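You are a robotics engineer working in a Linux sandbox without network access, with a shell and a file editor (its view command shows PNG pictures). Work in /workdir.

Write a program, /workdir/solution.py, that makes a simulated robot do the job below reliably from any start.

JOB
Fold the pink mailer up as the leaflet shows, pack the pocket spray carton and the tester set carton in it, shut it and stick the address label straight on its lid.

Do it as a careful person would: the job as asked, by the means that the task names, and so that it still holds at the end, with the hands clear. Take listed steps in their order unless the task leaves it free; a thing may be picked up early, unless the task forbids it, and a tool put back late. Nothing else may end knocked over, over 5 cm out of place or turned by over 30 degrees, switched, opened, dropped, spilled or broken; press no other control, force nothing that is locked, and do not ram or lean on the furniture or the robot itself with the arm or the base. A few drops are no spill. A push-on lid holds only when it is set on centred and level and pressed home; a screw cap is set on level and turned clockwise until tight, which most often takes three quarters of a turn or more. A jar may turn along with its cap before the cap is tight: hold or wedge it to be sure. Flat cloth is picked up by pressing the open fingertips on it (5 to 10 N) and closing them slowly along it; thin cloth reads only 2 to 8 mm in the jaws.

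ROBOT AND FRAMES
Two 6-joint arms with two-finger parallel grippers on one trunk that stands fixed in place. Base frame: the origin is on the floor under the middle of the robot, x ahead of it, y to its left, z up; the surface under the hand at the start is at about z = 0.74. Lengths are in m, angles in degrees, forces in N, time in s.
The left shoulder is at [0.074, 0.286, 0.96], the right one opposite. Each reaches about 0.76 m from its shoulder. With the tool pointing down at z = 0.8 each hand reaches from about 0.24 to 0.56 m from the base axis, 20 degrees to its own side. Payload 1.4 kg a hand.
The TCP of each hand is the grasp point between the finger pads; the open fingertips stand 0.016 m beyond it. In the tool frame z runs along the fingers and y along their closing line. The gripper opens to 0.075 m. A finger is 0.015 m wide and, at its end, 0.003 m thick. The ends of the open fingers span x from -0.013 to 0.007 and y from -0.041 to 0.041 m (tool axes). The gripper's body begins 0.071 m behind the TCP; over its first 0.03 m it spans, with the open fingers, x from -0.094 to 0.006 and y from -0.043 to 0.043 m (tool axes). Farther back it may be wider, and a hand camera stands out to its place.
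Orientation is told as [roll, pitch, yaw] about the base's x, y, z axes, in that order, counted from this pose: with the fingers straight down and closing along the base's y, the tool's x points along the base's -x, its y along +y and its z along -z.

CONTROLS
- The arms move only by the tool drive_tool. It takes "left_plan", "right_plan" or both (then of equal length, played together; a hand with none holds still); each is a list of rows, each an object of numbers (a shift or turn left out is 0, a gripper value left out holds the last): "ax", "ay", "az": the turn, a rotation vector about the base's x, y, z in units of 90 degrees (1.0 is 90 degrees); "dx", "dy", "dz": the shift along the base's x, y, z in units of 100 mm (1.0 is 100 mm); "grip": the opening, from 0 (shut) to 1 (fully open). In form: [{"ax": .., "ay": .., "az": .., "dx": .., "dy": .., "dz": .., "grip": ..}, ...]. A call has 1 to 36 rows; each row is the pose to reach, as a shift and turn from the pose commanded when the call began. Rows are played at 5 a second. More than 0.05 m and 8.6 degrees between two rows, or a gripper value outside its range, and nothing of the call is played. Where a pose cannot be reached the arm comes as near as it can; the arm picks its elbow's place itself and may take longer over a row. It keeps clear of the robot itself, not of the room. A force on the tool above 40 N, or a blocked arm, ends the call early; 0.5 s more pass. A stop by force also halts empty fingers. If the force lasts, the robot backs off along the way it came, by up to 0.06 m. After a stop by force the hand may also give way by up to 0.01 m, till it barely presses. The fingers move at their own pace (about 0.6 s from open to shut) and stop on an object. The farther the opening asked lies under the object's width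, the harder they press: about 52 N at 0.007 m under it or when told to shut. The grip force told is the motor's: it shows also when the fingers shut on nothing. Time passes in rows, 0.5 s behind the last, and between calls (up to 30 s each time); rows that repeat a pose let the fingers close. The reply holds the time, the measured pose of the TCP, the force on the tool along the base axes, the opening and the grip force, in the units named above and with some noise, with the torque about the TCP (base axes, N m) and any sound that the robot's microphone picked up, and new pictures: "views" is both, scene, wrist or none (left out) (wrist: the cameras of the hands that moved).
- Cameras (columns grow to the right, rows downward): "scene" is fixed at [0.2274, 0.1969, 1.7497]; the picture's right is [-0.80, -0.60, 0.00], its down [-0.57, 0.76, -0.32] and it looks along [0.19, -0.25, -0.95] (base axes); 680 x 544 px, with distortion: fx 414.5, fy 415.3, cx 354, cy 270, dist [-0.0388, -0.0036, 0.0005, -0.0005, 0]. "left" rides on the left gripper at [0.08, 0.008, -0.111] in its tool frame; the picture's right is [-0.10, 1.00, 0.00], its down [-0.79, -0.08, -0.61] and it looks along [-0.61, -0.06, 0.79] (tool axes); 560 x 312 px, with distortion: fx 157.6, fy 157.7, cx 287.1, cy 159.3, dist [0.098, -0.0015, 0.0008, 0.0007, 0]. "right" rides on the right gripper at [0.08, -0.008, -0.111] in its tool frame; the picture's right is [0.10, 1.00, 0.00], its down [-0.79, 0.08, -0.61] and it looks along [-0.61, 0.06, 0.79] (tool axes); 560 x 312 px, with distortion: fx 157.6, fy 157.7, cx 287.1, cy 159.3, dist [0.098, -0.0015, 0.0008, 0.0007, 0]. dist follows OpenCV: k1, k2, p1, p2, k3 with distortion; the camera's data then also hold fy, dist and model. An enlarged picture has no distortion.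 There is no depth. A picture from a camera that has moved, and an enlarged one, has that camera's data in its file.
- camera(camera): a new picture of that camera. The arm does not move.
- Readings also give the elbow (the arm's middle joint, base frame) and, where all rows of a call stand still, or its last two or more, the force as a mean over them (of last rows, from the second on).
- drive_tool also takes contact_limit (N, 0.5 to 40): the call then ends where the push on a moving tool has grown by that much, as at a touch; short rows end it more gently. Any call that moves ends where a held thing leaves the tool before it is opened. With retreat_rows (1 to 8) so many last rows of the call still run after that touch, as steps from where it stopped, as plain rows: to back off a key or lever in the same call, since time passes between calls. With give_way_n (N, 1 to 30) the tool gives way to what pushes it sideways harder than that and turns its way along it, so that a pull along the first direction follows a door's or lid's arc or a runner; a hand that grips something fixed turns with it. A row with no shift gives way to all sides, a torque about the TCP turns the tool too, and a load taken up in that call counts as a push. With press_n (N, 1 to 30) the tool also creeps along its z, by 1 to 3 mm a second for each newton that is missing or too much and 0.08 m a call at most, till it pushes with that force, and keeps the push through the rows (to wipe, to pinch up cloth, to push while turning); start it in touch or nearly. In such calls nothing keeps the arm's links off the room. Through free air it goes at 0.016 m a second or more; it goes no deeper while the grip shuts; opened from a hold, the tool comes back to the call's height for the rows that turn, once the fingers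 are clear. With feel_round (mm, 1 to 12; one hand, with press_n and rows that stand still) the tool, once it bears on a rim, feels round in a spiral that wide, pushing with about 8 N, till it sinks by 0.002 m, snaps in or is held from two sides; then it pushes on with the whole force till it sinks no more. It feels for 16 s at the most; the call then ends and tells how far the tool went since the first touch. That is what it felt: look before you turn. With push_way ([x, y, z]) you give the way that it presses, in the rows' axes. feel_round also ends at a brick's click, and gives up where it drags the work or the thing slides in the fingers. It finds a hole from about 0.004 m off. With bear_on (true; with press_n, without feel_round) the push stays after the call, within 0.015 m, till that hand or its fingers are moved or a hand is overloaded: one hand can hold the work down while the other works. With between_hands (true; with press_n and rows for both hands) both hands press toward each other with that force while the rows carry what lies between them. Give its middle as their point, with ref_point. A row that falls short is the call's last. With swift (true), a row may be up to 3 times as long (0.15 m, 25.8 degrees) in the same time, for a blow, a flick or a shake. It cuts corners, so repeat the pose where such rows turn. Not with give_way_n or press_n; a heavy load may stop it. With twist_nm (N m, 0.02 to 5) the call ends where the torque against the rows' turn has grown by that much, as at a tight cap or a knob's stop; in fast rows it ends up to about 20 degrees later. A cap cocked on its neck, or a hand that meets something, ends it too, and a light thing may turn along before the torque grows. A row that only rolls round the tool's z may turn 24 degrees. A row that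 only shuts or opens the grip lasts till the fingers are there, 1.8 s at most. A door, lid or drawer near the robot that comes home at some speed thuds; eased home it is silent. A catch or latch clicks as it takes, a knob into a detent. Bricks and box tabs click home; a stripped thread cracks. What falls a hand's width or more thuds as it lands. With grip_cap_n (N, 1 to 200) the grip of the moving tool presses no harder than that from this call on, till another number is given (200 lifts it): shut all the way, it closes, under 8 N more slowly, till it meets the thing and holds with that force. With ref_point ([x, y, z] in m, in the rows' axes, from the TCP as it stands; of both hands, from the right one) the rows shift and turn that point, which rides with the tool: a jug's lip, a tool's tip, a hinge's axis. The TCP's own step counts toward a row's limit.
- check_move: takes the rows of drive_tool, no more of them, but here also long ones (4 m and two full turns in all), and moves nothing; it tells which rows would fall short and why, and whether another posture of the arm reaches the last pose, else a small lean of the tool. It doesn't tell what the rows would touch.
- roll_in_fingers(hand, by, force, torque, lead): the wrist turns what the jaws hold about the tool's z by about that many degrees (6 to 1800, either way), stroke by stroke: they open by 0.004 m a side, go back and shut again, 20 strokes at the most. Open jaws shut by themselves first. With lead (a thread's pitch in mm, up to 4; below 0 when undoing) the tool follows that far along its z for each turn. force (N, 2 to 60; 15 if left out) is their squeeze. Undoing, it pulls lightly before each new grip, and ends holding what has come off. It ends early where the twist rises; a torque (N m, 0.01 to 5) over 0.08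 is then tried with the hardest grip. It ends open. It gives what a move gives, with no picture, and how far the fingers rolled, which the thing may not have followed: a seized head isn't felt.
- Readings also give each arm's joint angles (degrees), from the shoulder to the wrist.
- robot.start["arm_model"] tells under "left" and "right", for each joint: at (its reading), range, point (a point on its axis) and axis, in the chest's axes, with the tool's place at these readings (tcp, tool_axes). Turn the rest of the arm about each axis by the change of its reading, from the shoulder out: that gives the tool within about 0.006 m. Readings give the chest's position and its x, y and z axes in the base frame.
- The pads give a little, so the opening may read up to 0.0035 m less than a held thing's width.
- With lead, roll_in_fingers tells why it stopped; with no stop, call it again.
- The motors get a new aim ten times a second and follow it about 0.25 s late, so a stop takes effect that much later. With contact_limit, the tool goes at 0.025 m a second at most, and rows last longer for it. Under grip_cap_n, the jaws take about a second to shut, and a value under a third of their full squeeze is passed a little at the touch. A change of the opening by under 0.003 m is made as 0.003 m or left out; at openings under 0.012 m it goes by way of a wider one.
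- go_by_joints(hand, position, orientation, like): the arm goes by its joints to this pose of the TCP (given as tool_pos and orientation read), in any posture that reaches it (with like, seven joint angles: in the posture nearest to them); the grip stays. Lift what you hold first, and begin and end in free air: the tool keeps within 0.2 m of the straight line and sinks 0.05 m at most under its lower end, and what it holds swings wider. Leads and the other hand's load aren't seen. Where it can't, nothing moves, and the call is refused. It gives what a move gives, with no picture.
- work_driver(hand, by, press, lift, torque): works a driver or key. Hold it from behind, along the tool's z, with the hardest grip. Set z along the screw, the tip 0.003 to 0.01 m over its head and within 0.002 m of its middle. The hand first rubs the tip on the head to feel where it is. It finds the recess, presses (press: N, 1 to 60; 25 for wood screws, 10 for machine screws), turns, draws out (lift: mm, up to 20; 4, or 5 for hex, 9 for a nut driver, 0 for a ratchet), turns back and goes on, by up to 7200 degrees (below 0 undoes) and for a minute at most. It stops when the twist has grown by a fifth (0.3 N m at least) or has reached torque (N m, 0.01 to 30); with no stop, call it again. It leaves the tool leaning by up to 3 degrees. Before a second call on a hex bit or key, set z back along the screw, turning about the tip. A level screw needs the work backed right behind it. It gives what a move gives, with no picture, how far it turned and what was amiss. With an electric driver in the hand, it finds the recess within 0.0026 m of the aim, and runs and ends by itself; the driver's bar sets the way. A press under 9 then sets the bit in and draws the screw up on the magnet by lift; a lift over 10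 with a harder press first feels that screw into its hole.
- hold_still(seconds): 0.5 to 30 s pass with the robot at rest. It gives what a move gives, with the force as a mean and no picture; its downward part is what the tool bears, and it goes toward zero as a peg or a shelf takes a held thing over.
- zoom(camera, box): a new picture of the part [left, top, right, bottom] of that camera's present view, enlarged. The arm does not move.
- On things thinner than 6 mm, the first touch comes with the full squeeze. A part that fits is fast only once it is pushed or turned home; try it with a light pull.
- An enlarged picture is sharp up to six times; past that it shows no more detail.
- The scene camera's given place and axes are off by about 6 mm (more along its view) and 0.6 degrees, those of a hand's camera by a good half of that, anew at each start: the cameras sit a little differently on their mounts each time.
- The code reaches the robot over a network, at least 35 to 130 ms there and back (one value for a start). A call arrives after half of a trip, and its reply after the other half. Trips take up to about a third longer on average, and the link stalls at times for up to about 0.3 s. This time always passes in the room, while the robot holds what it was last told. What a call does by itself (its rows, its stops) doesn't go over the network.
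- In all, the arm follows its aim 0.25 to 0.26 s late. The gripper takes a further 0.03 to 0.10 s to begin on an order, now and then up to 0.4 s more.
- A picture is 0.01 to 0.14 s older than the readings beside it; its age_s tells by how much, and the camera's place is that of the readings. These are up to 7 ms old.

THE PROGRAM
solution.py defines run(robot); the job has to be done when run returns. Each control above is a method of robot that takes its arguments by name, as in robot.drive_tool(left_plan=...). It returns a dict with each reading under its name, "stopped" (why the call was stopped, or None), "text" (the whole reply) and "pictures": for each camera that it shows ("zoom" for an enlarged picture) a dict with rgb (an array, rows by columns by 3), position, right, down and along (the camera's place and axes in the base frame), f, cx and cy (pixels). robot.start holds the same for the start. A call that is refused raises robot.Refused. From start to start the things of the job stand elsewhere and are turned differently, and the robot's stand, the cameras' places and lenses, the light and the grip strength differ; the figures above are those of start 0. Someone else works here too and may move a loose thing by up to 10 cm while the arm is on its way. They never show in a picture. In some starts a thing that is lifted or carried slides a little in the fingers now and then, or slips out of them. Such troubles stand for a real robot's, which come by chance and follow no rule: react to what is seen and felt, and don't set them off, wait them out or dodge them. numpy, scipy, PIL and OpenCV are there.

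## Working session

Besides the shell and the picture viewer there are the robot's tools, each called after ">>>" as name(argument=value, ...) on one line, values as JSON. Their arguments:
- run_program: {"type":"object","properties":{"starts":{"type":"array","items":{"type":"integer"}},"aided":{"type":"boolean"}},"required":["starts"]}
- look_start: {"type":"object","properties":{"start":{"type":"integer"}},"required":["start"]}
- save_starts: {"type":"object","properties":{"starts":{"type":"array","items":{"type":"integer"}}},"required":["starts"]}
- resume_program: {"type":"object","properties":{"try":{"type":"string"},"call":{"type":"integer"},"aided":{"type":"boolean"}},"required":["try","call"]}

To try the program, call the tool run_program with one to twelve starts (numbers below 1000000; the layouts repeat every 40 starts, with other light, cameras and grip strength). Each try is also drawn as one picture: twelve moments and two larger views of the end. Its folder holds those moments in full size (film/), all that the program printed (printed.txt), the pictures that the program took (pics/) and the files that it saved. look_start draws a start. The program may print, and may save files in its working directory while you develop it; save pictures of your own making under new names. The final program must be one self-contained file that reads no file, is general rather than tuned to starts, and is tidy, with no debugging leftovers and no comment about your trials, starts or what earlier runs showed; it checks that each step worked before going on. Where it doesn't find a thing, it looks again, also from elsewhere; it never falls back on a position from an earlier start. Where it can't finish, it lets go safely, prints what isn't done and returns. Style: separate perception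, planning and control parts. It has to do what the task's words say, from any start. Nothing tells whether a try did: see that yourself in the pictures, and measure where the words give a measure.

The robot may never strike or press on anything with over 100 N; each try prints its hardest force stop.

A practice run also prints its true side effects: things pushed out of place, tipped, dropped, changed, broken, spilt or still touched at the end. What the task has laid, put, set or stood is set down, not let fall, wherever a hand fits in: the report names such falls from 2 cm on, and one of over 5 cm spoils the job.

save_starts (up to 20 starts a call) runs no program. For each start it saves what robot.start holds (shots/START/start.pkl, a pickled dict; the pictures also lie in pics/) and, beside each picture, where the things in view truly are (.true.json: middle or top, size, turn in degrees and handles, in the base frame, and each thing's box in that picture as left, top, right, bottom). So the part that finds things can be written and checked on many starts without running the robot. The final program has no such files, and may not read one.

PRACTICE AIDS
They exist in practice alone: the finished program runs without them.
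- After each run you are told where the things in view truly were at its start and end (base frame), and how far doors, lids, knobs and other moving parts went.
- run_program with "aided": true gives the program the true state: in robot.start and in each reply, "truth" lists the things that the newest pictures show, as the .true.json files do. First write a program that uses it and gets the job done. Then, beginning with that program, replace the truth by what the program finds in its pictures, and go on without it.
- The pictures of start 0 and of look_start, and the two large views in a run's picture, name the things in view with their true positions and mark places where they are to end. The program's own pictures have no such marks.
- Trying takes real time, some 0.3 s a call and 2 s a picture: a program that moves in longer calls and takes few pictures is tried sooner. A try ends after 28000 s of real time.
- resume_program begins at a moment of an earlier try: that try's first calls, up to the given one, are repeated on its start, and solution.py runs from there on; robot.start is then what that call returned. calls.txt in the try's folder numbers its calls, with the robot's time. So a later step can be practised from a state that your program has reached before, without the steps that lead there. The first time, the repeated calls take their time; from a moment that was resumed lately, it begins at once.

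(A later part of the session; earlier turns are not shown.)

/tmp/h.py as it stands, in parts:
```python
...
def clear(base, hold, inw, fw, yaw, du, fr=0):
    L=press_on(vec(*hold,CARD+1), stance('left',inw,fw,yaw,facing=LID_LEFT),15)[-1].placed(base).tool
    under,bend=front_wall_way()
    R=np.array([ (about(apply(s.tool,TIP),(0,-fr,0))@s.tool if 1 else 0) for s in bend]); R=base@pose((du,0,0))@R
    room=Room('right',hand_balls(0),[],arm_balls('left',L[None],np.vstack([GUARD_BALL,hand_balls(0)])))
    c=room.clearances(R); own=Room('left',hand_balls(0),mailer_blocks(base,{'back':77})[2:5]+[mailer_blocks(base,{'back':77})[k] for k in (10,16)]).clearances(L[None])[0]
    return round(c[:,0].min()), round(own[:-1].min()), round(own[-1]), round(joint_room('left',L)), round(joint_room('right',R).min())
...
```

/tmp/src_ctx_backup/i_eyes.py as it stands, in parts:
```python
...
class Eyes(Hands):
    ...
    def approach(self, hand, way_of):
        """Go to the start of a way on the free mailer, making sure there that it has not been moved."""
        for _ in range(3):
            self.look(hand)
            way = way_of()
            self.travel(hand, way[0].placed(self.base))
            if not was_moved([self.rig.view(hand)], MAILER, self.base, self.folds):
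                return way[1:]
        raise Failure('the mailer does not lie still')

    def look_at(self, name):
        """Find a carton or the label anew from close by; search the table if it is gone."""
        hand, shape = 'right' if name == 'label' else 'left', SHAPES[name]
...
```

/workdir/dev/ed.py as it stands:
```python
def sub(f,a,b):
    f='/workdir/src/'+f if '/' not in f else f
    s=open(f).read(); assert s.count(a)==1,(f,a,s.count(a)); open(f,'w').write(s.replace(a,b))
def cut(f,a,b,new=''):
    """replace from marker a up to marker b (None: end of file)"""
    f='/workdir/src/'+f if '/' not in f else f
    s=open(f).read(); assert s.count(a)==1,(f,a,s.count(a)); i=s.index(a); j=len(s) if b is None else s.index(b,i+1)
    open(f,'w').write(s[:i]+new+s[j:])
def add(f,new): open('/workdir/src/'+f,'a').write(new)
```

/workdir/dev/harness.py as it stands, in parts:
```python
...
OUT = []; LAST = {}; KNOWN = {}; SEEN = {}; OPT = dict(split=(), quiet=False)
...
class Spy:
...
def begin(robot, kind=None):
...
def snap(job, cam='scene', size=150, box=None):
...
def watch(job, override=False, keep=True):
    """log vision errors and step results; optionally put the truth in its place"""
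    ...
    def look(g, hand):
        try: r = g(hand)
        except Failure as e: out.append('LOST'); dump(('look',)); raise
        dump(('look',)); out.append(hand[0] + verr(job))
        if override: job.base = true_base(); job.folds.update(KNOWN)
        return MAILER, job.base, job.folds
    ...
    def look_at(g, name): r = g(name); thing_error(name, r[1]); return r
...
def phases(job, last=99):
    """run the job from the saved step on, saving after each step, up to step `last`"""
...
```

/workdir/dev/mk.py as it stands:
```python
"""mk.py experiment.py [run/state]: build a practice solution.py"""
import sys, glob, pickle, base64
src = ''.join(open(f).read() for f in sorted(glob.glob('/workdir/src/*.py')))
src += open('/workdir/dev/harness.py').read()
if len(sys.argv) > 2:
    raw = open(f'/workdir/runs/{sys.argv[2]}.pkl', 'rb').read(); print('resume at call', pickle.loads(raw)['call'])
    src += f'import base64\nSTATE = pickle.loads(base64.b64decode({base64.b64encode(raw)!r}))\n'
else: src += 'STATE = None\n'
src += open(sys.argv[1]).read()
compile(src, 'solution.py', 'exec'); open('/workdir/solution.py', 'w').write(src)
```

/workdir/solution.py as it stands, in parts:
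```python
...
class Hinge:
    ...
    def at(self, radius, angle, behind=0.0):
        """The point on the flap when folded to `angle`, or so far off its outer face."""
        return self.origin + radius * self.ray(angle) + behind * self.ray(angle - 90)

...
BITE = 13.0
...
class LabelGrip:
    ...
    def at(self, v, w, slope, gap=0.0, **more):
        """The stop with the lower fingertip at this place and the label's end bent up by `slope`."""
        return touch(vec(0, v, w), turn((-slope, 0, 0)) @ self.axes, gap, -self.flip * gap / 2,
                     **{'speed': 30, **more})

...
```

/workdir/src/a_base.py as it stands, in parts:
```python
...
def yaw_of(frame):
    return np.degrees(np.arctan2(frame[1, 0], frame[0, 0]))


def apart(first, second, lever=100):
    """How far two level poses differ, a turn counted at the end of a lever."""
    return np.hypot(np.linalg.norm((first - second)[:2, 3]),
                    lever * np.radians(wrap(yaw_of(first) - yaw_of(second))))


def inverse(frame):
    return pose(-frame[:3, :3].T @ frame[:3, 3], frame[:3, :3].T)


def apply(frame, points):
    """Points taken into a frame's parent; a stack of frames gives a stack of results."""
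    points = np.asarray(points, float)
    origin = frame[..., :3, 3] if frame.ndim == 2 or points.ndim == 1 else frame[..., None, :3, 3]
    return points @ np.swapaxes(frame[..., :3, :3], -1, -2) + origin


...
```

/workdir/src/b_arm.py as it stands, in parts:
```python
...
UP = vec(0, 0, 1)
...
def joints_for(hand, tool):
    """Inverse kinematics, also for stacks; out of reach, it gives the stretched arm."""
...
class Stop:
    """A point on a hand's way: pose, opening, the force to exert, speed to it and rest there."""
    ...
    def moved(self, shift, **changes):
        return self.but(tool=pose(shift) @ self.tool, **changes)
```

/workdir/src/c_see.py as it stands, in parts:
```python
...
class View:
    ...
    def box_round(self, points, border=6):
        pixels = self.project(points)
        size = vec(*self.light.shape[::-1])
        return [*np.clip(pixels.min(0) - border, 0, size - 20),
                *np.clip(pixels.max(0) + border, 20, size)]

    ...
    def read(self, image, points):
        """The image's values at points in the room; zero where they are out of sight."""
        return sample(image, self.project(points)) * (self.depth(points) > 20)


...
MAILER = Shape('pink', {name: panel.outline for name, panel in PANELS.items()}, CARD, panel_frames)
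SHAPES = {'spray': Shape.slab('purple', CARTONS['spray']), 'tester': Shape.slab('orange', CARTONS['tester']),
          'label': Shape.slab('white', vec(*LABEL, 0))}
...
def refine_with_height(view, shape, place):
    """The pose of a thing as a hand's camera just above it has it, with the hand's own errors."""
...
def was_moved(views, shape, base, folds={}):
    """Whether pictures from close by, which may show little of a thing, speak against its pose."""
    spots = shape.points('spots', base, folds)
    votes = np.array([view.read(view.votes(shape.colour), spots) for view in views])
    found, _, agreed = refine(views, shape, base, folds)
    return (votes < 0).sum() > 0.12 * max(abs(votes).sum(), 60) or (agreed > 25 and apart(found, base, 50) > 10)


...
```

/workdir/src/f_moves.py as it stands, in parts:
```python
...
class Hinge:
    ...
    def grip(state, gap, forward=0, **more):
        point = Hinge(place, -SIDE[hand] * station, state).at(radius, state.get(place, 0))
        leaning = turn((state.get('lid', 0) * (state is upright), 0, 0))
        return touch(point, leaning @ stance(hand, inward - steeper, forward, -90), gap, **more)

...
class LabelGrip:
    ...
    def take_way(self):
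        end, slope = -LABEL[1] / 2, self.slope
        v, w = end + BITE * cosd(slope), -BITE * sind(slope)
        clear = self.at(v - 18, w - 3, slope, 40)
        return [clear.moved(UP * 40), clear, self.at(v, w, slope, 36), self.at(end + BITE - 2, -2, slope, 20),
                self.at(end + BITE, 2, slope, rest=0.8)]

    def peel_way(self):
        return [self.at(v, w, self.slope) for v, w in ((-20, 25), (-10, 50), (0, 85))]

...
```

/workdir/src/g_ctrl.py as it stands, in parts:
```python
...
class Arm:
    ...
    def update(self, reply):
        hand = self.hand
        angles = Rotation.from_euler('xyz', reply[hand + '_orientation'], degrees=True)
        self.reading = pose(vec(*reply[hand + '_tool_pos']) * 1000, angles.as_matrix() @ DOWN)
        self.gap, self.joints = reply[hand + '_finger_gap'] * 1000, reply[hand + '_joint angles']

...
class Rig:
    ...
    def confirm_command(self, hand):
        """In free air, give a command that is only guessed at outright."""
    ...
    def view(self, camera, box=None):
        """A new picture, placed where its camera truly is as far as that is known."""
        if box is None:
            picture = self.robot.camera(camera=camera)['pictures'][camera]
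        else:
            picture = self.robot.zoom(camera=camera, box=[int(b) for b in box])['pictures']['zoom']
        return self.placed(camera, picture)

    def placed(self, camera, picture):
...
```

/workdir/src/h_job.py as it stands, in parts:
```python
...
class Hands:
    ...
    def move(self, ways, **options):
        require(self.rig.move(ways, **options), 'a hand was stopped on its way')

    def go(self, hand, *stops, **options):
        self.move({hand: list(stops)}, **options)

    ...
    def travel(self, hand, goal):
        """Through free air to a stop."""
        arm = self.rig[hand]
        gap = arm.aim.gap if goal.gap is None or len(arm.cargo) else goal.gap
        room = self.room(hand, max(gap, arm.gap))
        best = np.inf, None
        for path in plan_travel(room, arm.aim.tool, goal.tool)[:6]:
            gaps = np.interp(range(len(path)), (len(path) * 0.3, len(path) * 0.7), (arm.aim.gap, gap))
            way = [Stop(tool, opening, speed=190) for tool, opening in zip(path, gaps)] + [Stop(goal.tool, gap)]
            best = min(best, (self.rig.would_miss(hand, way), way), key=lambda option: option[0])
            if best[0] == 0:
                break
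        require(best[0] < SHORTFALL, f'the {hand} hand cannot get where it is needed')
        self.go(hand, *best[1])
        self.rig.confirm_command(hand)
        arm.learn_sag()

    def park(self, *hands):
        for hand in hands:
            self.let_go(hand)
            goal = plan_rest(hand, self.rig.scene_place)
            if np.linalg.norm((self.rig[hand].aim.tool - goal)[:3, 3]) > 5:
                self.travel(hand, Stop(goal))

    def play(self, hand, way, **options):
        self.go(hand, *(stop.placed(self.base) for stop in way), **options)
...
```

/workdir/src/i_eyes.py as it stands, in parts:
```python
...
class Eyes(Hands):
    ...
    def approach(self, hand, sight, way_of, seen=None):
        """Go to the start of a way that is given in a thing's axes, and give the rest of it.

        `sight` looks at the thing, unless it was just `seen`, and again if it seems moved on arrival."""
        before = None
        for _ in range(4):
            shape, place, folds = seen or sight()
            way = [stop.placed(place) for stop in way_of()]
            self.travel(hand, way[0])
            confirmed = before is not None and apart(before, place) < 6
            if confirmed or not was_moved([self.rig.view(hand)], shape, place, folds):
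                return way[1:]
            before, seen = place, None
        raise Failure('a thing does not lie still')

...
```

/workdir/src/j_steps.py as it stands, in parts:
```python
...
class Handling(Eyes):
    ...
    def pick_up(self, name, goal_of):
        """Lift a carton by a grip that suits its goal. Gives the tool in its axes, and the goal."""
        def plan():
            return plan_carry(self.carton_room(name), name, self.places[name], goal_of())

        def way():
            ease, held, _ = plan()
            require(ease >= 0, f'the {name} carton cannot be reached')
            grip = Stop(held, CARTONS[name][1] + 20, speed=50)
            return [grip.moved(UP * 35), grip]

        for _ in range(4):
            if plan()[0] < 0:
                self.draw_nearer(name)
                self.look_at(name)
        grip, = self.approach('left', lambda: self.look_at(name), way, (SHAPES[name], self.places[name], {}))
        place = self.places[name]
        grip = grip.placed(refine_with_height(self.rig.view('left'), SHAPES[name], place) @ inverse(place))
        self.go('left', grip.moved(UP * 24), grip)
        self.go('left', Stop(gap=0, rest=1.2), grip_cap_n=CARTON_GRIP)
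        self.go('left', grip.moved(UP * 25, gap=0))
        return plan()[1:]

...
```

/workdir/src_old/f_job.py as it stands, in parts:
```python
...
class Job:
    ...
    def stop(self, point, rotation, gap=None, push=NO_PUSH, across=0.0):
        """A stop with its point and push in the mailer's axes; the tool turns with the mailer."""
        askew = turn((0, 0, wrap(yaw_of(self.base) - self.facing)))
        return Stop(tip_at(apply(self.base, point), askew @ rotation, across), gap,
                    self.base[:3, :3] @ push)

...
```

```bash
cd /workdir; python - <<'E'
exec(open('/workdir/dev/ed.py').read())
sub('h_job.py', """        self.rig.confirm_command(hand)
""", "")
sub('h_job.py', """                self.travel(hand, Stop(goal))
""", """                self.travel(hand, Stop(goal))
            self.rig.confirm_command(hand)
""")
E
cat > dev/x2.py <<'E'
def run(robot):
    job = begin(robot); watch(job); OPT['stop'] = True
    g = job.label_grip; print(g.slope, g.askew, g.flip)
    job.look('right')
    way = job.approach('right', lambda: job.look_at('label'), lambda: g.take_way() + g.peel_way())
    L = job.places['label']; arm = job.rig['right']; print(L[:3, 3], yaw_of(L), SEEN['address label'], SEEN['label feeder'])
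    snap(job, 'right')
    for k, s in enumerate(way):
        ok = job.rig.move({'right': [s]})
        R = L[:3, :3].T
        print(k, ok, apply(inverse(L), arm.tip), 'lag', R @ arm.lag, 'F', R @ arm.load, round(arm.gap), joints_for('right', arm.tool), OUT); OUT.clear()
        if k in (0, 1, 3) or not ok: snap(job, 'right', box=(150, 60, 430, 216))
        if not ok: break
    v = job.rig.view('scene', job.scene.box_round(apply(L, [(a * 110, b * 110, 0) for a in (-1, 1) for b in (-1, 1)]))); cv2.imwrite('sc.png', v.rgb[..., ::-1])
E
python dev/mk.py dev/x2.py 122_start11/s20; grep -n "FEEDER\|LABEL =" src/*.py | cut -c1-170
```

```text
resume at call 461
src/a_base.py:191:LABEL = vec(60, 80)
src/a_base.py:192:FEEDER = vec(120, 118, 75)
src/a_base.py:193:FEEDER_BEHIND_LABEL = 43.0
src/e_plan.py:48:        return Block.standing(place @ pose((0, FEEDER_BEHIND_LABEL, -FEEDER[2])), FEEDER)
src/i_eyes.py:71:            self.places[name] = self.find(SHAPES[name], range(-180, 0, 9), views, ['right'], TABLE + FEEDER[2], 0.72)
```

>>> resume_program(try="122_start11", call=461, aided=true)

```text
start 11: the program ran to its end; ended at 1017 s after 21 calls; force stops 1, the hardest at 40 N; side effects: order label is still touched; picture: runs/126_start11/film.png
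truly, at the start (base frame, m): pink mailer middle [0.407, -0.054, 0.741], turned 8.0 degrees; pocket spray carton middle [0.256, 0.326, 0.749], turned 38.0 degrees; pink mailer inside top [0.406, -0.05, 0.742], turned 8.0 degrees; tester set carton middle [0.409, 0.368, 0.748], turned -105.0 degrees; address label middle [0.333, -0.275, 0.815], turned -90.0 degrees; pink mailer left front ear middle [0.313, -0.148, 0.741], turned to -0.0 degrees (shut 90.0, open 0.0); pink mailer left outer wall middle [0.292, -0.071, 0.741], turned to -0.0 degrees (shut 90.0, open 0.0); pink mailer left wall top middle [0.26, -0.076, 0.741], turned to -0.0 degrees (shut 90.0, open 0.0); label feeder middle [0.376, -0.275, 0.777], turned -90.0 degrees; pink mailer left inner wall middle [0.229, -0.08, 0.741], turned to -0.0 degrees (shut 90.0, open 0.0); pink mailer front wall middle [0.419, -0.133, 0.741], turned to -0.0 degrees (shut 90.0, open 0.0); pink mailer left back ear middle [0.29, 0.009, 0.741], turned to 0.0 degrees (shut 90.0, open 0.0); pink mailer left lid wing middle [0.286, 0.09, 0.741], turned to 0.0 degrees (shut 90.0, open 0.0); pink mailer tuck flap middle [0.373, 0.179, 0.741], turned to -0.0 degrees (shut 90.0, open 0.0); pink mailer lid middle [0.384, 0.104, 0.741], turned to -0.0 degrees (shut 90.0, open 0.0); pink mailer back wall middle [0.395, 0.026, 0.741], turned to -0.0 degrees (shut 90.0, open 0.0)
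truly, at the end (base frame, m): pink mailer middle [0.396, 0.024, 0.741], turned -89.0 degrees; pocket spray carton middle [0.396, 0.025, 0.751], turned -87.0 degrees; pink mailer inside top [0.4, 0.024, 0.742], turned -89.0 degrees; tester set carton middle [0.388, 0.024, 0.769], turned 91.0 degrees; address label middle [0.345, -0.275, 0.827], turned -90.0 degrees; label feeder middle [0.376, -0.275, 0.777], turned -90.0 degrees; pink mailer right front ear middle [0.368, -0.061, 0.769], turned to 89.4 degrees (shut 90.0, open 0.0); pink mailer right wall top middle [0.397, -0.06, 0.8], turned to 93.0 degrees (shut 90.0, open 0.0); pink mailer right outer wall middle [0.397, -0.063, 0.771], turned to 89.5 degrees (shut 90.0, open 0.0); pink mailer right inner wall middle [0.397, -0.057, 0.771], turned to 86.3 degrees (shut 90.0, open 0.0); pink mailer right lid wing middle [0.397, -0.05, 0.776], turned to 98.8 degrees (shut 90.0, open 0.0); pink mailer right back ear middle [0.425, -0.06, 0.769], turned to 89.5 degrees (shut 90.0, open 0.0); pink mailer front wall middle [0.344, 0.023, 0.77], turned to 89.3 degrees (shut 90.0, open 0.0); pink mailer tuck flap middle [0.347, 0.023, 0.769], turned to 88.1 degrees (shut 90.0, open 0.0); pink mailer lid middle [0.396, 0.024, 0.798], turned to 91.5 degrees (shut 90.0, open 0.0); pink mailer back wall middle [0.446, 0.025, 0.771], turned to 91.0 degrees (shut 90.0, open 0.0)
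truly, parts that move: pink mailer left front ear turns from 90 (shut) to 0 (open) degrees: -0 at the start, -11.3 to 141.8 on the way, 89.4 at the end; pink mailer left outer wall turns from 90 (shut) to 0 (open) degrees: -0 at the start, -0 to 89.9 on the way, 89.5 at the end; pink mailer left wall top turns from 90 (shut) to 0 (open) degrees: -0 at the start, -0 to 93.2 on the way, 85.1 at the end; pink mailer left inner wall turns from 90 (shut) to 0 (open) degrees: -0 at the start, -0 to 109 on the way, 94.2 at the end; pink mailer front wall turns from 90 (shut) to 0 (open) degrees: -0 at the start, -0 to 141.6 on the way, 89.3 at the end; pink mailer left back ear turns from 90 (shut) to 0 (open) degrees: 0 at the start, -6.8 to 145.4 on the way, 89.5 at the end; pink mailer left lid wing turns from 90 (shut) to 0 (open) degrees: 0 at the start, 0 to 171.8 on the way, 101.9 at the end; pink mailer tuck flap turns from 90 (shut) to 0 (open) degrees: -0 at the start, -1.5 to 114.9 on the way, 88.1 at the end
60 0 -1
[ 314.9 -288.6  815. ] -91.6920631477603 {'name': 'address label', 'centre': [0.333, -0.275, 0.815], 'size': [0.06, 0.08, 0.0], 'yaw': -90.0, 'tilt': 0, 'foot_top_z': [0.815, 0.816]} {'name': 'label feeder', 'centre': [0.376, -0.275, 0.777], 'size': [0.12, 0.118, 0.075], 'yaw': -90.0, 'tilt': 0, 'foot_top_z': [0.74, 0.815]}
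0 True [ -0.7 -32.   -1.9] lag [ 0.7 -2.1 -2.4] F [ 0.5  2.3 -3.4] 40 [ 24.9 -20.9 167.4   5.7  76.8 -66.8] ['r<1,-3,-0 w-90/102 w+90/99>', 'la<5,-5,0>']
1 True [  0.1 -16.2  -1.9] lag [-0.1 -1.7 -0.3] F [-0.4 -2.   2.1] 37 [ 21.9 -16.2 164.9   3.1  78.3 -69.3] []
2 True [  0.  -21.2   0.4] lag [-0.   0.8  2.6] F [ 0.  -2.6  3.3] 20 [ 22.7 -17.7 164.5   6.2  78.  -68.9] []
3 False [ -1.3 -11.2  13.4] lag [0. 0. 0.] F [ 0.1 -1.1  0.1] 0 [ 23.2 -19.7 163.8   6.   76.3 -69. ] ['!!STOP@480(stopped in row 3 (right hand): the force on the tool passed its limit )']
```

View /workdir/runs/126_start11/snaps.png

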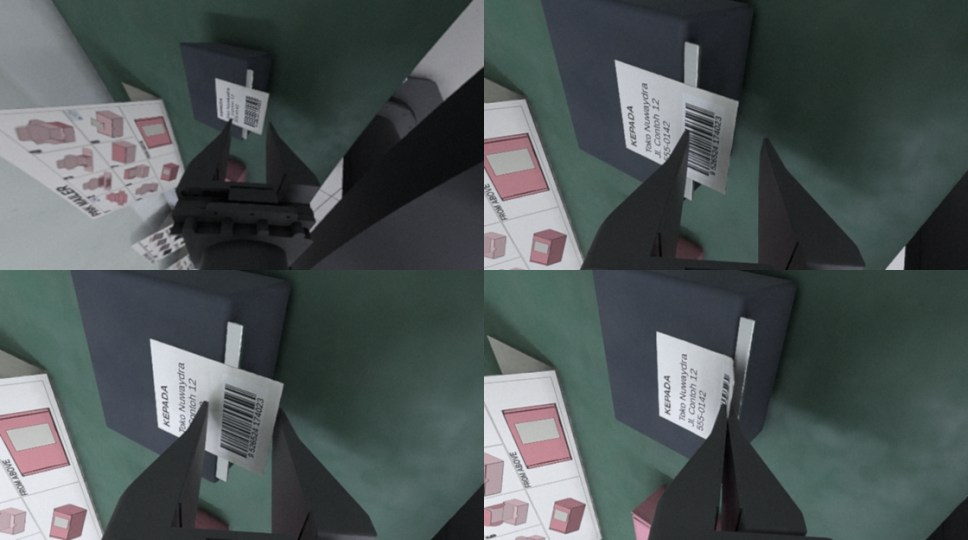

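```bash
cd /workdir; grep -n "stopped in row 3" -r runs/126_start11/*.txt | cut -c1-300 | head -3; sed -n '/^def plan_finish/,$p' src/f_places.py; for f in runs/1[012]*_start*/log.txt; do grep -h "^take_label" $f | sed "s|^|$(echo $f | cut -d/ -f2) |" | cut -c1-140; done
```

```text
runs/126_start11/printed.txt:6:3 False [ -1.3 -11.2  13.4] lag [0. 0. 0.] F [ 0.1 -1.1  0.1] 0 [ 23.2 -19.7 163.8   6.   76.3 -69. ] ['!!STOP@480(stopped in row 3 (right hand): the force on the tool passed its limit )']
def plan_finish(table, label):
    """Which hand shuts the lid and how the label is gripped, so that one place suits both."""
    bases = candidate_places(LID_AWAY)
    shutting = {hand: lid_stage(hand).rating(bases, table, {'label': label}) + 2 * (hand == 'right')
                for hand in HANDS}
    options = [((shutting[hand] + costs).min(), hand, grip)
               for grip, costs in plan_label(table, label, bases) for hand in HANDS]
    return min(options, key=lambda option: option[0])[1:]


def plan_slide(stage, start, goal, table, places):
    """Poses on a way over the table from start to goal that keeps the stage clear of things."""
    swing = wrap(yaw_of(goal) - yaw_of(start))
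    count = int(max(abs(swing) / 8, np.linalg.norm((goal - start)[:2, 3]) / 20)) + 7
    parts = np.linspace(0, 1, count)
    yaws = yaw_of(start) + swing * np.interp(range(count), (2, count - 3), (0, 1))
    line = start[:2, 3] + parts[:, None] * (goal - start)[:2, 3]
    asides = level_grid((-135, -135), (136, 136), 15, 0).reshape(-1, 3)[:, :2]
    moves = (np.linalg.norm(asides[:, None] - asides, axis=2) / 16) ** 2
    total, came_from = np.where(asides.any(1), np.inf, 0), []
    for place, yaw in zip(line[1:], yaws[1:]):
        bases = np.repeat(flat_pose(*place, yaw)[None], len(asides), 0)
        bases[:, :2, 3] += asides
        came_from.append((total + moves).argmin(1))
        total = (total + moves).min(1) + sum(stage.costs(bases, table, places).values())
    chosen = [len(asides) // 2]
    for step in came_from[::-1]:
        chosen.insert(0, step[chosen[0]])
    way = line + asides[chosen]
    way[1:-1] = (way[:-2] + 2 * way[1:-1] + way[2:]) / 4
    return np.array([flat_pose(*place, yaw) for place, yaw in zip(way, yaws)])


def in_the_way(name, place, swept):
    return (thing_block(name, place).distance(swept[:, :3]) - swept[:, 3]).min() < 6


def plan_parking(room, name, table, places, swept):
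    """A pose for a carton clear of what will be swept, from which it can be packed later."""
    outline = np.vstack([face.edge for face in SHAPES[name].faces.values()])[::4]
    spots = np.array([flat_pose(x, y, yaw) for x in range(200, 640, 15) for y in range(-150, 450, 15)
                      for yaw in range(0, 180, 30)])
    spots = spots[table.inset(apply(spots, outline)).min(1) > 0]
    points = apply(spots, outline)
    spans, nearest = cKDTree(swept[:, :2]).query(points[..., :2], 3)
    clearance = (spans - swept[nearest, 3]).min((1, 2))
    clearance[cKDTree(swept[:, :2]).query(spots[:, :2, 3])[0] < 35] = -50
    for block in [table] + [thing_block(other, place) for other, place in places.items() if other != name]:
        clearance = np.minimum(clearance, block.distance(points).min(1) - 8)
    merit = (np.minimum(clearance, 20) + np.minimum(clearance, 50) / 5
             + np.minimum(table.inset(points).min(1), 30) / 3
             - np.linalg.norm(spots[:, :2, 3] - HANDY_SPOT, axis=1) / 40)
    box = packed_place(name, flat_pose(*BEST_SPOT, LID_AWAY))
    for spot in spots[np.argsort(-merit)[:150]]:
        if (plan_carry(room, name, places[name], spot)[0] > 0 and plan_carry(room, name, spot, box)[0] > 0):
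            return spot
    raise Failure('there is no room to put a carton aside')


def plan_nudge(room, table, top):
    """A shift that takes a carton into the open near the arm, and the tool's axes for pressing on its top."""
    def merit(shift):
        path = top + np.linspace(0.3, 1, 4)[:, None] * shift
        clearance = min(table.inset(path).min(), *(block.distance(path).min() for block in room.blocks))
        return min(clearance, 65) * 3 - np.linalg.norm((top + shift)[:2] - HANDY_SPOT)

    def ease(axes):
        tools = np.array([tip_at(top + step, axes) for step in (0, UP * 14, shift)])
        return min(12, joint_room('left', tools).min(), room.clearances(tools).min() - 5)

    shift = max((vec(*way, 0) for length in (40, 70, 100) for way in arc((0, 0), length, 0, 340, 18)), key=merit)
    return shift, max((lean('left', 0, forward, yaw) for forward in (15, 0, 30, -15, 45, 60)
                       for yaw in (0, -30, 30, -60)), key=ease)


def pressing_tools(hand, points):
    """Tool poses for pressing on points of the table; they tilt ahead to reach far ones."""
    far = np.linalg.norm((points - SHOULDER * (1, SIDE[hand], 1))[..., :2], axis=-1)
    poses = np.array([tip_at(vec(0, 0, 0), lean(hand, 22, forward)) for forward in range(31)])
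    tools = poses[np.clip((far - 400) / 6, 0, 30).astype(int)]
    tools[..., :3, 3] += points
    return tools


def plan_drag(path, table, blocks):
    """Each hand's poses as it presses on the flat blank, for as much of a path as both can follow."""
    grid = level_grid((-180, -80), (181, 241), 20, CARD + 1).reshape(-1, 3)
    ring = np.c_[arc((0, 0), 24, 0, 315, 8), np.zeros(8)]
    spots = grid[np.all([np.any([face.holds(grid + step + 0.01) for face in MAILER.faces.values()], 0)
                         for step in ring], 0)]
    points, tools, room = apply(path, spots), {}, {}
    for hand in HANDS:
        tools[hand] = pressing_tools(hand, points)
        clearances = Room(hand, hand_balls(0), blocks).clearances(tools[hand].reshape(-1, 4, 4))
        clearance = np.minimum(clearances.min(1), clearances[:, -1] - 25)
        room[hand] = np.min([joint_room(hand, tools[hand]) - 6, clearance.reshape(points.shape[:2]) / 2 - 6,
                             table.inset(points) / 2 - 8], 0)
    beside = points[:, :, None, 1] - points[:, None, :, 1]
    ease = np.minimum(np.minimum(room['left'][:, :, None], room['right'][:, None, :]), (beside - 90) / 4)
    ease = np.minimum.accumulate(ease, 0)
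    span = np.linalg.norm(spots[:, None] - spots, axis=2)
    off_centre = np.linalg.norm((spots[:, None] + spots) / 2 - (0, 41, 0), axis=2)
    steps = (ease > 0).sum(0) * (span > 150)
    score = steps + np.minimum(span, 260) / 30 - off_centre / 60 + np.clip(ease[-1], 0, 10) / 10
    pair = np.unravel_index(np.where(steps > 2, score, -99).argmax(), score.shape)
    require(steps[pair] > 2, 'the blank lies out of reach')
    return {hand: tools[hand][:steps[pair], spot] for hand, spot in zip(HANDS, pair)}


def plan_look(room, target, inward, forward=10, yaw=0):
    """A pose from which the hand's camera has a point in view, as near the given lean as there is room."""
    options = [(abs(more) / 15 + abs(ahead) / 10 + abs(distance - 115) / 25,
                lean(room.hand, inward + more, forward + ahead, yaw), distance)
               for more in (0, -15, 15, -30) for ahead in (0, -10, 12, 24) for distance in (115, 85, 150, 200)]
    tools = np.array([tip_at(target - rotation[:, 2] * distance, rotation) for _, rotation, distance in options])
    costs = (shortfall(room.clearances(tools).min(1), 22, 4) + shortfall(joint_room(room.hand, tools), 10, 2)
             + [option[0] for option in options])
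    return tools[costs.argmin()]
108_start8 take_label r<2,-5,-0 w-90/102> la<1,-7,-1> 
111_start5 take_label r<-1,-1,-0 w-90/102 w+90/102> la<1,-2,0> 
111_start7 take_label r<1,-2,-0 w-90/101 w+90/100> la<2,-1,0> 
115_start10 take_label r<2,-3,0 w-90/102> la<7,-8,-0> MOVED la<7,-8,-1> 
115_start15 take_label r<1,-3,-0 w-90/102 w+90/100> la<3,-2,0> 
122_start0 take_label r<1,-2,-1 w-90/102 w+90/98> la<4,-2,0> MOVED la<4,-2,0> 
122_start13 take_label r<5,-4,-0 w-90/102> la<4,-3,1> 
122_start2 take_label r<2,-5,-1 w-90/102 w+90/98> la<5,-7,-0> 
122_start4 take_label r<0,-5,0 w-90/102 w+90/101> la<-0,-8,0> check(row 7: BO 0.013) check(row 10: the arm would meet the robot's b 0.015) M
```

```bash
cd /workdir; cat > dev/x2.py <<'E'
def run(robot):
    job = begin(robot); watch(job); OPT['stop'] = True
    g = job.label_grip
    job.look('right')
    way = job.approach('right', lambda: job.look_at('label'), lambda: g.take_way() + g.peel_way())
    L = job.places['label']; arm = job.rig['right']; R = L[:3, :3].T
    take = job.rig.take; last = {}
    def spy(reply): last.update(reply); return take(reply)
    job.rig.take = spy
    job.go('right', *way[:3])
    end = -40
    for k, s in enumerate([g.at(end + BITE - 1, 0, g.slope, 12), g.at(end + BITE, 2, g.slope, 12), g.at(end + BITE, 2, g.slope, 5), g.at(end + BITE, 2, g.slope, 0, rest=0.8), *g.peel_way()]):
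        ok = job.rig.move({'right': [s.placed(L)]})
        print(k, ok, apply(inverse(L), arm.tip), 'F', R @ arm.load, last['right_contact_force'], last['right_torque'], round(arm.gap, 1), last['right_grip_force'], last['stopped'])
        if k in (1, 2, 3) or not ok: snap(job, 'right', box=(200, 80, 380, 190))
        if not ok: break
    v = job.rig.view('scene', job.scene.box_round(apply(L, [(a * 210, b * 210, 0) for a in (-1, 1) for b in (-1, 1)]))); cv2.imwrite('sc.png', v.rgb[..., ::-1])
E
python dev/mk.py dev/x2.py 122_start11/s20; sed -n '/^def plan_label/,/^def plan_finish/p' src/f_places.py
```

```text
resume at call 461
def plan_label(table, label, bases):
    """The grip that best takes the label and lays it on the mailer at one of these poses.

    Gives the grips with their costs at each pose."""
    options = []
    for flip in (-1, 1):
        for askew in range(-60, 61, 15):
            def taking(slope):
                grip = LabelGrip(slope, askew, flip)
                tools = label @ np.array([stop.tool for stop in grip.take_way() + grip.peel_way()])
                trunk = Room('right', hand_balls(40), []).clearances(tools).min()
                return (shortfall(joint_room('right', tools).min(), 10, 2.5) + shortfall(trunk, 15, 4)
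                        + ((slope - 58) / 8) ** 2 + (askew / 25) ** 2), slope

            cost, slope = min(map(taking, range(40, 76, 5)))
            options.append((cost, LabelGrip(slope, askew, flip)))
    rated = []
    for cost, grip in sorted(options, key=lambda option: option[0])[:8]:
        stage = Stage(LID_AWAY, SHUT, {'right': [stop.placed(LABEL_SPOT) for stop in grip.lay_way()]})
        rated.append((grip, cost + sum(stage.costs(bases, table, {'label': label}).values())))
    return rated


def plan_finish(table, label):
```

>>> resume_program(try="122_start11", call=461, aided=false)

```text
start 11: the program ran to its end; ended at 1023 s after 23 calls; force stops 0; side effects: order label is still touched; picture: runs/127_start11/film.png
truly, at the start (base frame, m): pink mailer middle [0.407, -0.054, 0.741], turned 8.0 degrees; pocket spray carton middle [0.256, 0.326, 0.749], turned 38.0 degrees; pink mailer inside top [0.406, -0.05, 0.742], turned 8.0 degrees; tester set carton middle [0.409, 0.368, 0.748], turned -105.0 degrees; address label middle [0.333, -0.275, 0.815], turned -90.0 degrees; pink mailer left front ear middle [0.313, -0.148, 0.741], turned to -0.0 degrees (shut 90.0, open 0.0); pink mailer left outer wall middle [0.292, -0.071, 0.741], turned to -0.0 degrees (shut 90.0, open 0.0); pink mailer left wall top middle [0.26, -0.076, 0.741], turned to -0.0 degrees (shut 90.0, open 0.0); label feeder middle [0.376, -0.275, 0.777], turned -90.0 degrees; pink mailer left inner wall middle [0.229, -0.08, 0.741], turned to -0.0 degrees (shut 90.0, open 0.0); pink mailer front wall middle [0.419, -0.133, 0.741], turned to -0.0 degrees (shut 90.0, open 0.0); pink mailer left back ear middle [0.29, 0.009, 0.741], turned to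 0.0 degrees (shut 90.0, open 0.0); pink mailer left lid wing middle [0.286, 0.09, 0.741], turned to 0.0 degrees (shut 90.0, open 0.0); pink mailer tuck flap middle [0.373, 0.179, 0.741], turned to -0.0 degrees (shut 90.0, open 0.0); pink mailer lid middle [0.384, 0.104, 0.741], turned to -0.0 degrees (shut 90.0, open 0.0); pink mailer back wall middle [0.395, 0.026, 0.741], turned to -0.0 degrees (shut 90.0, open 0.0)
truly, at the end (base frame, m): pink mailer middle [0.396, 0.024, 0.741], turned -89.0 degrees; address label middle [0.339, -0.275, 0.879], turned -90.0 degrees; label feeder middle [0.376, -0.275, 0.777], turned -90.0 degrees; pink mailer right wall top middle [0.397, -0.06, 0.8], turned to 93.0 degrees (shut 90.0, open 0.0); pink mailer right outer wall middle [0.397, -0.063, 0.771], turned to 89.5 degrees (shut 90.0, open 0.0); pink mailer right inner wall middle [0.397, -0.057, 0.771], turned to 86.3 degrees (shut 90.0, open 0.0); pink mailer right lid wing middle [0.397, -0.05, 0.776], turned to 98.8 degrees (shut 90.0, open 0.0); pink mailer lid middle [0.396, 0.024, 0.798], turned to 91.5 degrees (shut 90.0, open 0.0); pink mailer front wall middle [0.344, 0.023, 0.77], turned to 89.3 degrees (shut 90.0, open 0.0); pink mailer tuck flap middle [0.347, 0.023, 0.769], turned to 88.1 degrees (shut 90.0, open 0.0); pink mailer back wall middle [0.446, 0.025, 0.771], turned to 91.0 degrees (shut 90.0, open 0.0); pink mailer left lid wing middle [0.395, 0.097, 0.777], turned to 101.9 degrees (shut 90.0, open 0.0); pink mailer left wall top middle [0.394, 0.109, 0.8], turned to 85.1 degrees (shut 90.0, open 0.0); pink mailer left outer wall middle [0.394, 0.111, 0.771], turned to 89.5 degrees (shut 90.0, open 0.0)
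truly, parts that move: pink mailer left front ear turns from 90 (shut) to 0 (open) degrees: -0 at the start, -0 to -0 on the way, -0 at the end; pink mailer left outer wall turns from 90 (shut) to 0 (open) degrees: -0 at the start, -0 to 89.5 on the way, 89.5 at the end; pink mailer left wall top turns from 90 (shut) to 0 (open) degrees: -0 at the start, -0 to 85.1 on the way, 85.1 at the end; pink mailer left inner wall turns from 90 (shut) to 0 (open) degrees: -0 at the start, -0 to 94.2 on the way, 94.2 at the end; pink mailer front wall turns from 90 (shut) to 0 (open) degrees: -0 at the start, -0 to 89.3 on the way, 89.3 at the end; pink mailer left back ear turns from 90 (shut) to 0 (open) degrees: 0 at the start, 0 to 0 on the way, 0 at the end; pink mailer left lid wing turns from 90 (shut) to 0 (open) degrees: 0 at the start, 0 to 101.9 on the way, 101.9 at the end; pink mailer tuck flap turns from 90 (shut) to 0 (open) degrees: -0 at the start, -0 to 88.1 on the way, 88.1 at the end
0 True [  0.1 -22.3   2.8] F [-0.2 -2.4  2.2] [-0.3, 1.3, 2.2] [-0.04, 0.07, 0.02] 12.0 1.0 None
1 True [  0.3 -22.    3. ] F [-0.7 -4.4  5.2] [-1.2, 2.7, -4.2] [0.04, -0.08, -0.07] 12.0 0.2 None
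2 True [ -1.5 -17.7   8.2] F [ 0.1 -0.9 -0.6] [-1.2, -2.0, 0.2] [-0.02, -0.08, 0.05] 4.6 0.3 None
3 True [ -1.5 -16.    9.4] F [-0.3 -3.1  0.7] [1.3, -0.4, 0.7] [0.01, 0.05, 0.0] 0.2 50.1 None
4 True [  0.2 -20.8  24.5] F [ 0.2  1.  -0.8] [0.2, -0.7, -3.3] [-0.02, -0.04, -0.02] 0.2 49.9 None
5 True [ 1.2 -9.5 47.7] F [-0.7 -2.8  3.6] [-0.3, 0.0, -1.9] [0.04, -0.03, -0.03] 0.2 50.0 None
6 True [ 0.3  0.8 83.8] F [-0.2 -1.1  1.4] [-0.7, 0.7, -1.4] [0.01, -0.05, -0.02] 0.2 49.9 None
```

View /workdir/runs/126_start11/sc.png

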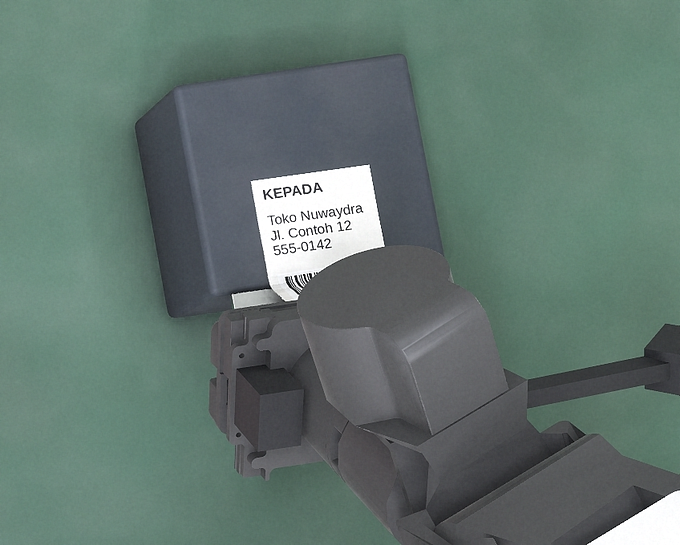

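```bash
cd /workdir; sed -n '/^def refine_with_height/,/^def fit_fold/p' src/c_see.py; cat > dev/x2.py <<'E'
def run(robot):
    job = begin(robot); watch(job); OPT['stop'] = True
    g = job.label_grip
    way = job.approach('right', lambda: job.look_at('label'), lambda: g.take_way() + g.peel_way())
    L = job.places['label']; arm = job.rig['right']; R = L[:3, :3].T
    for k in range(2):
        for box in (None, (140, 0, 420, 156)):
            v = job.rig.view('right', box); N = refine_with_height(v, SHAPES['label'], L); print('corr', (inverse(L) @ N)[:3, 3], yaw_of(N) - yaw_of(L))
        if k == 0: job.go('right', way[0])
    take = job.rig.take; last = {}
    def spy(reply): last.update(reply); return take(reply)
    job.rig.take = spy
    for k, s in enumerate(g.take_way()[1:] + g.peel_way()):
        ok = job.rig.move({'right': [s.placed(N)]})
        print(k, ok, apply(inverse(N), arm.tip), 'F', R @ arm.load, round(arm.gap, 1), last['stopped'])
        if k in (1, 2, 3, 6) or not ok: snap(job, 'right', box=(200, 80, 380, 190) if k < 6 else (140, 20, 420, 190))
        if not ok: break
E
python dev/mk.py dev/x2.py 122_start11/s20
```

```text
def refine_with_height(view, shape, place):
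    """The pose of a thing as a hand's camera just above it has it, with the hand's own errors."""
    def model(values):
        return place @ pose(UP * values[3]) @ flat_shift(values), {}

    values, _, agreed = fit_outline([view], shape, model, (4, 4, 2, 4), 14)
    return model(values)[0] if agreed > 60 else place


def locate(views, shape, base, folds={}, loose={}):
    """Pose and folds of a thing last known at `base`, also if it was moved; None if it isn't seen."""
    found = refine(views, shape, base, folds, loose)
    if agreement(views, shape, *found[:2]) < 0.93:
        rough = search(views, shape, yaw_of(base) + np.arange(-36, 37, 6), around(base, 124),
                       base[2, 3], folds)[0]
        other = refine(views, shape, rough, folds, loose)
        if explained(views, shape, *other[:2]) > 1.03 * explained(views, shape, *found[:2]):
            found = other
    return found[:2] if agreement(views, shape, *found[:2]) > 0.7 and found[2] >= 20 else None


def was_moved(views, shape, base, folds={}):
    """Whether pictures from close by, which may show little of a thing, speak against its pose."""
    spots = shape.points('spots', base, folds)
    votes = np.array([view.read(view.votes(shape.colour), spots) for view in views])
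    found, _, agreed = refine(views, shape, base, folds)
    return (votes < 0).sum() > 0.12 * max(abs(votes).sum(), 60) or (agreed > 25 and apart(found, base, 50) > 10)


def fold_evidence(view, base, folds):
    """How well a picture bears out the mailer's shape: the area of the right colour, and its edges."""
    frames = panel_frames(base, folds)
    pixel = view.depth(base[:3, 3]) / view.focal[0]
    area = explained([view], MAILER, base, folds) * pixel ** 2
    points = np.vstack([apply(frames[name], face.edge) for name, face in MAILER.faces.items()])
    ways = np.vstack([face.ways @ frames[name][:3, :3].T for name, face in MAILER.faces.items()])
    seen = view.read(view.clear, points) > 0.99
    for name, face in MAILER.faces.items():
        back = inverse(frames[name])
        seen &= ~face.hides(apply(back, view.frame[:3, 3]), apply(back, points))
    pixels, normals = edge_normals(view, points[seen], ways[seen])
    once = np.unique(np.round(pixels * pixel / CELL), axis=0, return_index=True)[1]
    pixels, normals = pixels[once], normals[once]
    across = sample(view.light, pixels[:, None] + normals[:, None] * np.arange(-3.0, 4)[:, None])
    steps = abs(across[:, 2:] - across[:, :-2]).max(1)
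    return area / 40 + (np.minimum(steps / 0.12, 1) - 0.4).sum()


def fit_fold(views, base, folds, loose, creases, angles):
resume at call 461
```

>>> resume_program(try="122_start11", call=461, aided=false)

```text
start 11: the program ran to its end; ended at 1020 s after 24 calls; force stops 0; side effects: order label is still touched; picture: runs/128_start11/film.png
truly, at the start (base frame, m): pink mailer middle [0.407, -0.054, 0.741], turned 8.0 degrees; pocket spray carton middle [0.256, 0.326, 0.749], turned 38.0 degrees; pink mailer inside top [0.406, -0.05, 0.742], turned 8.0 degrees; tester set carton middle [0.409, 0.368, 0.748], turned -105.0 degrees; address label middle [0.333, -0.275, 0.815], turned -90.0 degrees; pink mailer left front ear middle [0.313, -0.148, 0.741], turned to -0.0 degrees (shut 90.0, open 0.0); pink mailer left outer wall middle [0.292, -0.071, 0.741], turned to -0.0 degrees (shut 90.0, open 0.0); pink mailer left wall top middle [0.26, -0.076, 0.741], turned to -0.0 degrees (shut 90.0, open 0.0); label feeder middle [0.376, -0.275, 0.777], turned -90.0 degrees; pink mailer left inner wall middle [0.229, -0.08, 0.741], turned to -0.0 degrees (shut 90.0, open 0.0); pink mailer front wall middle [0.419, -0.133, 0.741], turned to -0.0 degrees (shut 90.0, open 0.0); pink mailer left back ear middle [0.29, 0.009, 0.741], turned to 0.0 degrees (shut 90.0, open 0.0); pink mailer left lid wing middle [0.286, 0.09, 0.741], turned to 0.0 degrees (shut 90.0, open 0.0); pink mailer tuck flap middle [0.373, 0.179, 0.741], turned to -0.0 degrees (shut 90.0, open 0.0); pink mailer lid middle [0.384, 0.104, 0.741], turned to -0.0 degrees (shut 90.0, open 0.0); pink mailer back wall middle [0.395, 0.026, 0.741], turned to -0.0 degrees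 (shut 90.0, open 0.0)
truly, at the end (base frame, m): pink mailer middle [0.396, 0.024, 0.741], turned -89.0 degrees; address label middle [0.34, -0.273, 0.874], turned -90.0 degrees; label feeder middle [0.376, -0.275, 0.777], turned -90.0 degrees; pink mailer right wall top middle [0.397, -0.06, 0.8], turned to 93.0 degrees (shut 90.0, open 0.0); pink mailer right outer wall middle [0.397, -0.063, 0.771], turned to 89.5 degrees (shut 90.0, open 0.0); pink mailer right inner wall middle [0.397, -0.057, 0.771], turned to 86.3 degrees (shut 90.0, open 0.0); pink mailer lid middle [0.396, 0.024, 0.798], turned to 91.5 degrees (shut 90.0, open 0.0); pink mailer front wall middle [0.344, 0.023, 0.77], turned to 89.3 degrees (shut 90.0, open 0.0); pink mailer back wall middle [0.446, 0.025, 0.771], turned to 91.0 degrees (shut 90.0, open 0.0); pink mailer left lid wing middle [0.395, 0.097, 0.777], turned to 101.9 degrees (shut 90.0, open 0.0); pink mailer left wall top middle [0.394, 0.109, 0.8], turned to 85.1 degrees (shut 90.0, open 0.0); pink mailer left outer wall middle [0.394, 0.111, 0.771], turned to 89.5 degrees (shut 90.0, open 0.0)
truly, parts that move: pink mailer left front ear turns from 90 (shut) to 0 (open) degrees: -0 at the start, -0 to -0 on the way, -0 at the end; pink mailer left outer wall turns from 90 (shut) to 0 (open) degrees: -0 at the start, -0 to 89.5 on the way, 89.5 at the end; pink mailer left wall top turns from 90 (shut) to 0 (open) degrees: -0 at the start, -0 to 85.1 on the way, 85.1 at the end; pink mailer left inner wall turns from 90 (shut) to 0 (open) degrees: -0 at the start, -0 to 94.2 on the way, 94.2 at the end; pink mailer front wall turns from 90 (shut) to 0 (open) degrees: -0 at the start, -0 to 89.3 on the way, 89.3 at the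 end; pink mailer left back ear turns from 90 (shut) to 0 (open) degrees: 0 at the start, 0 to 0 on the way, 0 at the end; pink mailer left lid wing turns from 90 (shut) to 0 (open) degrees: 0 at the start, 0 to 101.9 on the way, 101.9 at the end; pink mailer tuck flap turns from 90 (shut) to 0 (open) degrees: -0 at the start, -0 to -0 on the way, -0 at the end
corr [-1.4  4.5  1.5] -0.2380799107899776
corr [-2.3  4.6  0.4] -0.2791350273600983
corr [0. 0. 0.] 0.0
corr [0. 0. 0.] 0.0
0 True [ -0.6 -32.   -3.8] F [ 0.  -0.7  0.9] 39.8 None
1 True [ -0.4 -17.6  -3.6] F [-0.3 -1.6  2.8] 36.8 None
2 True [  0.1 -21.3   0.5] F [-0.1 -1.5  2.8] 19.8 None
3 True [ -0.8 -13.5  12.5] F [-0.3 -0.2 -2.4] 0.2 None
4 True [  0.8 -20.5  23.7] F [-0.2  0.2  1. ] 0.2 None
5 True [ -0.1 -11.3  47.1] F [0.1 0.4 1.5] 0.2 None
6 True [-0.2 -0.7 82.3] F [-0.  -0.4  1.9] 0.2 None
```

```bash
cd /workdir; python - <<'E'
exec(open('/workdir/dev/ed.py').read())
cut('i_eyes.py', "            way = [stop.placed(place) for stop in way_of()]", "            before, seen = place, None", """            way = way_of()
            self.travel(hand, way[0].placed(place))
            view = self.rig.view(hand)
            if (before is not None and apart(before, place) < 6) or not was_moved([view], shape, place, folds):
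                if shape is not MAILER:
                    place = refine_with_height(view, shape, place)
                return [stop.placed(place) for stop in way[1:]]
""")
sub('j_steps.py', "return [grip.moved(UP * 35), grip]", "return [grip.moved(UP * 35), grip.moved(UP * 24), grip]")
cut('j_steps.py', "        grip, = self.approach('left'", "        self.go('left', Stop(gap=0, rest=1.2)", """        above, grip = self.approach('left', lambda: self.look_at(name), way, (SHAPES[name], self.places[name], {}))
        self.go('left', above, grip)
""")
sub('f_moves.py', """self.at(end + BITE - 2, -2, slope, 20),
                self.at(end + BITE, 2, slope, rest=0.8)]""", """self.at(end + BITE - 2, -2, slope, 20),
                self.at(end + BITE + 3, 4, slope, 12, speed=15), self.at(end + BITE + 9, 10, slope, speed=10, rest=0.8)]""")
sub('f_moves.py', "((-20, 25), (-10, 50), (0, 85))", "((-15, 25), (-8, 50), (0, 85))")
E
cat > dev/x2.py <<'E'
def run(robot):
    job = begin(robot); watch(job); OPT['stop'] = True
    g = job.label_grip; arm = job.rig['right']
    job.look('right')
    way = job.approach('right', lambda: job.look_at('label'), lambda: g.take_way() + g.peel_way())
    N = way[0].tool @ inverse(g.take_way()[1].tool); R = N[:3, :3].T
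    for k, s in enumerate(way):
        ok = job.rig.move({'right': [s]})
        if k > 1: print(k, ok, apply(inverse(N), arm.tip), 'F', R @ arm.load, round(arm.gap, 1), OUT[-1:])
        if k in (2, 3, 4, 7) or not ok: snap(job, 'right', box=(200, 80, 380, 190) if k < 6 else (140, 20, 420, 190))
        if not ok: break
    job.done = 21; phases(job)
E
python dev/mk.py dev/x2.py 122_start11/s20
```

```text
resume at call 461
```

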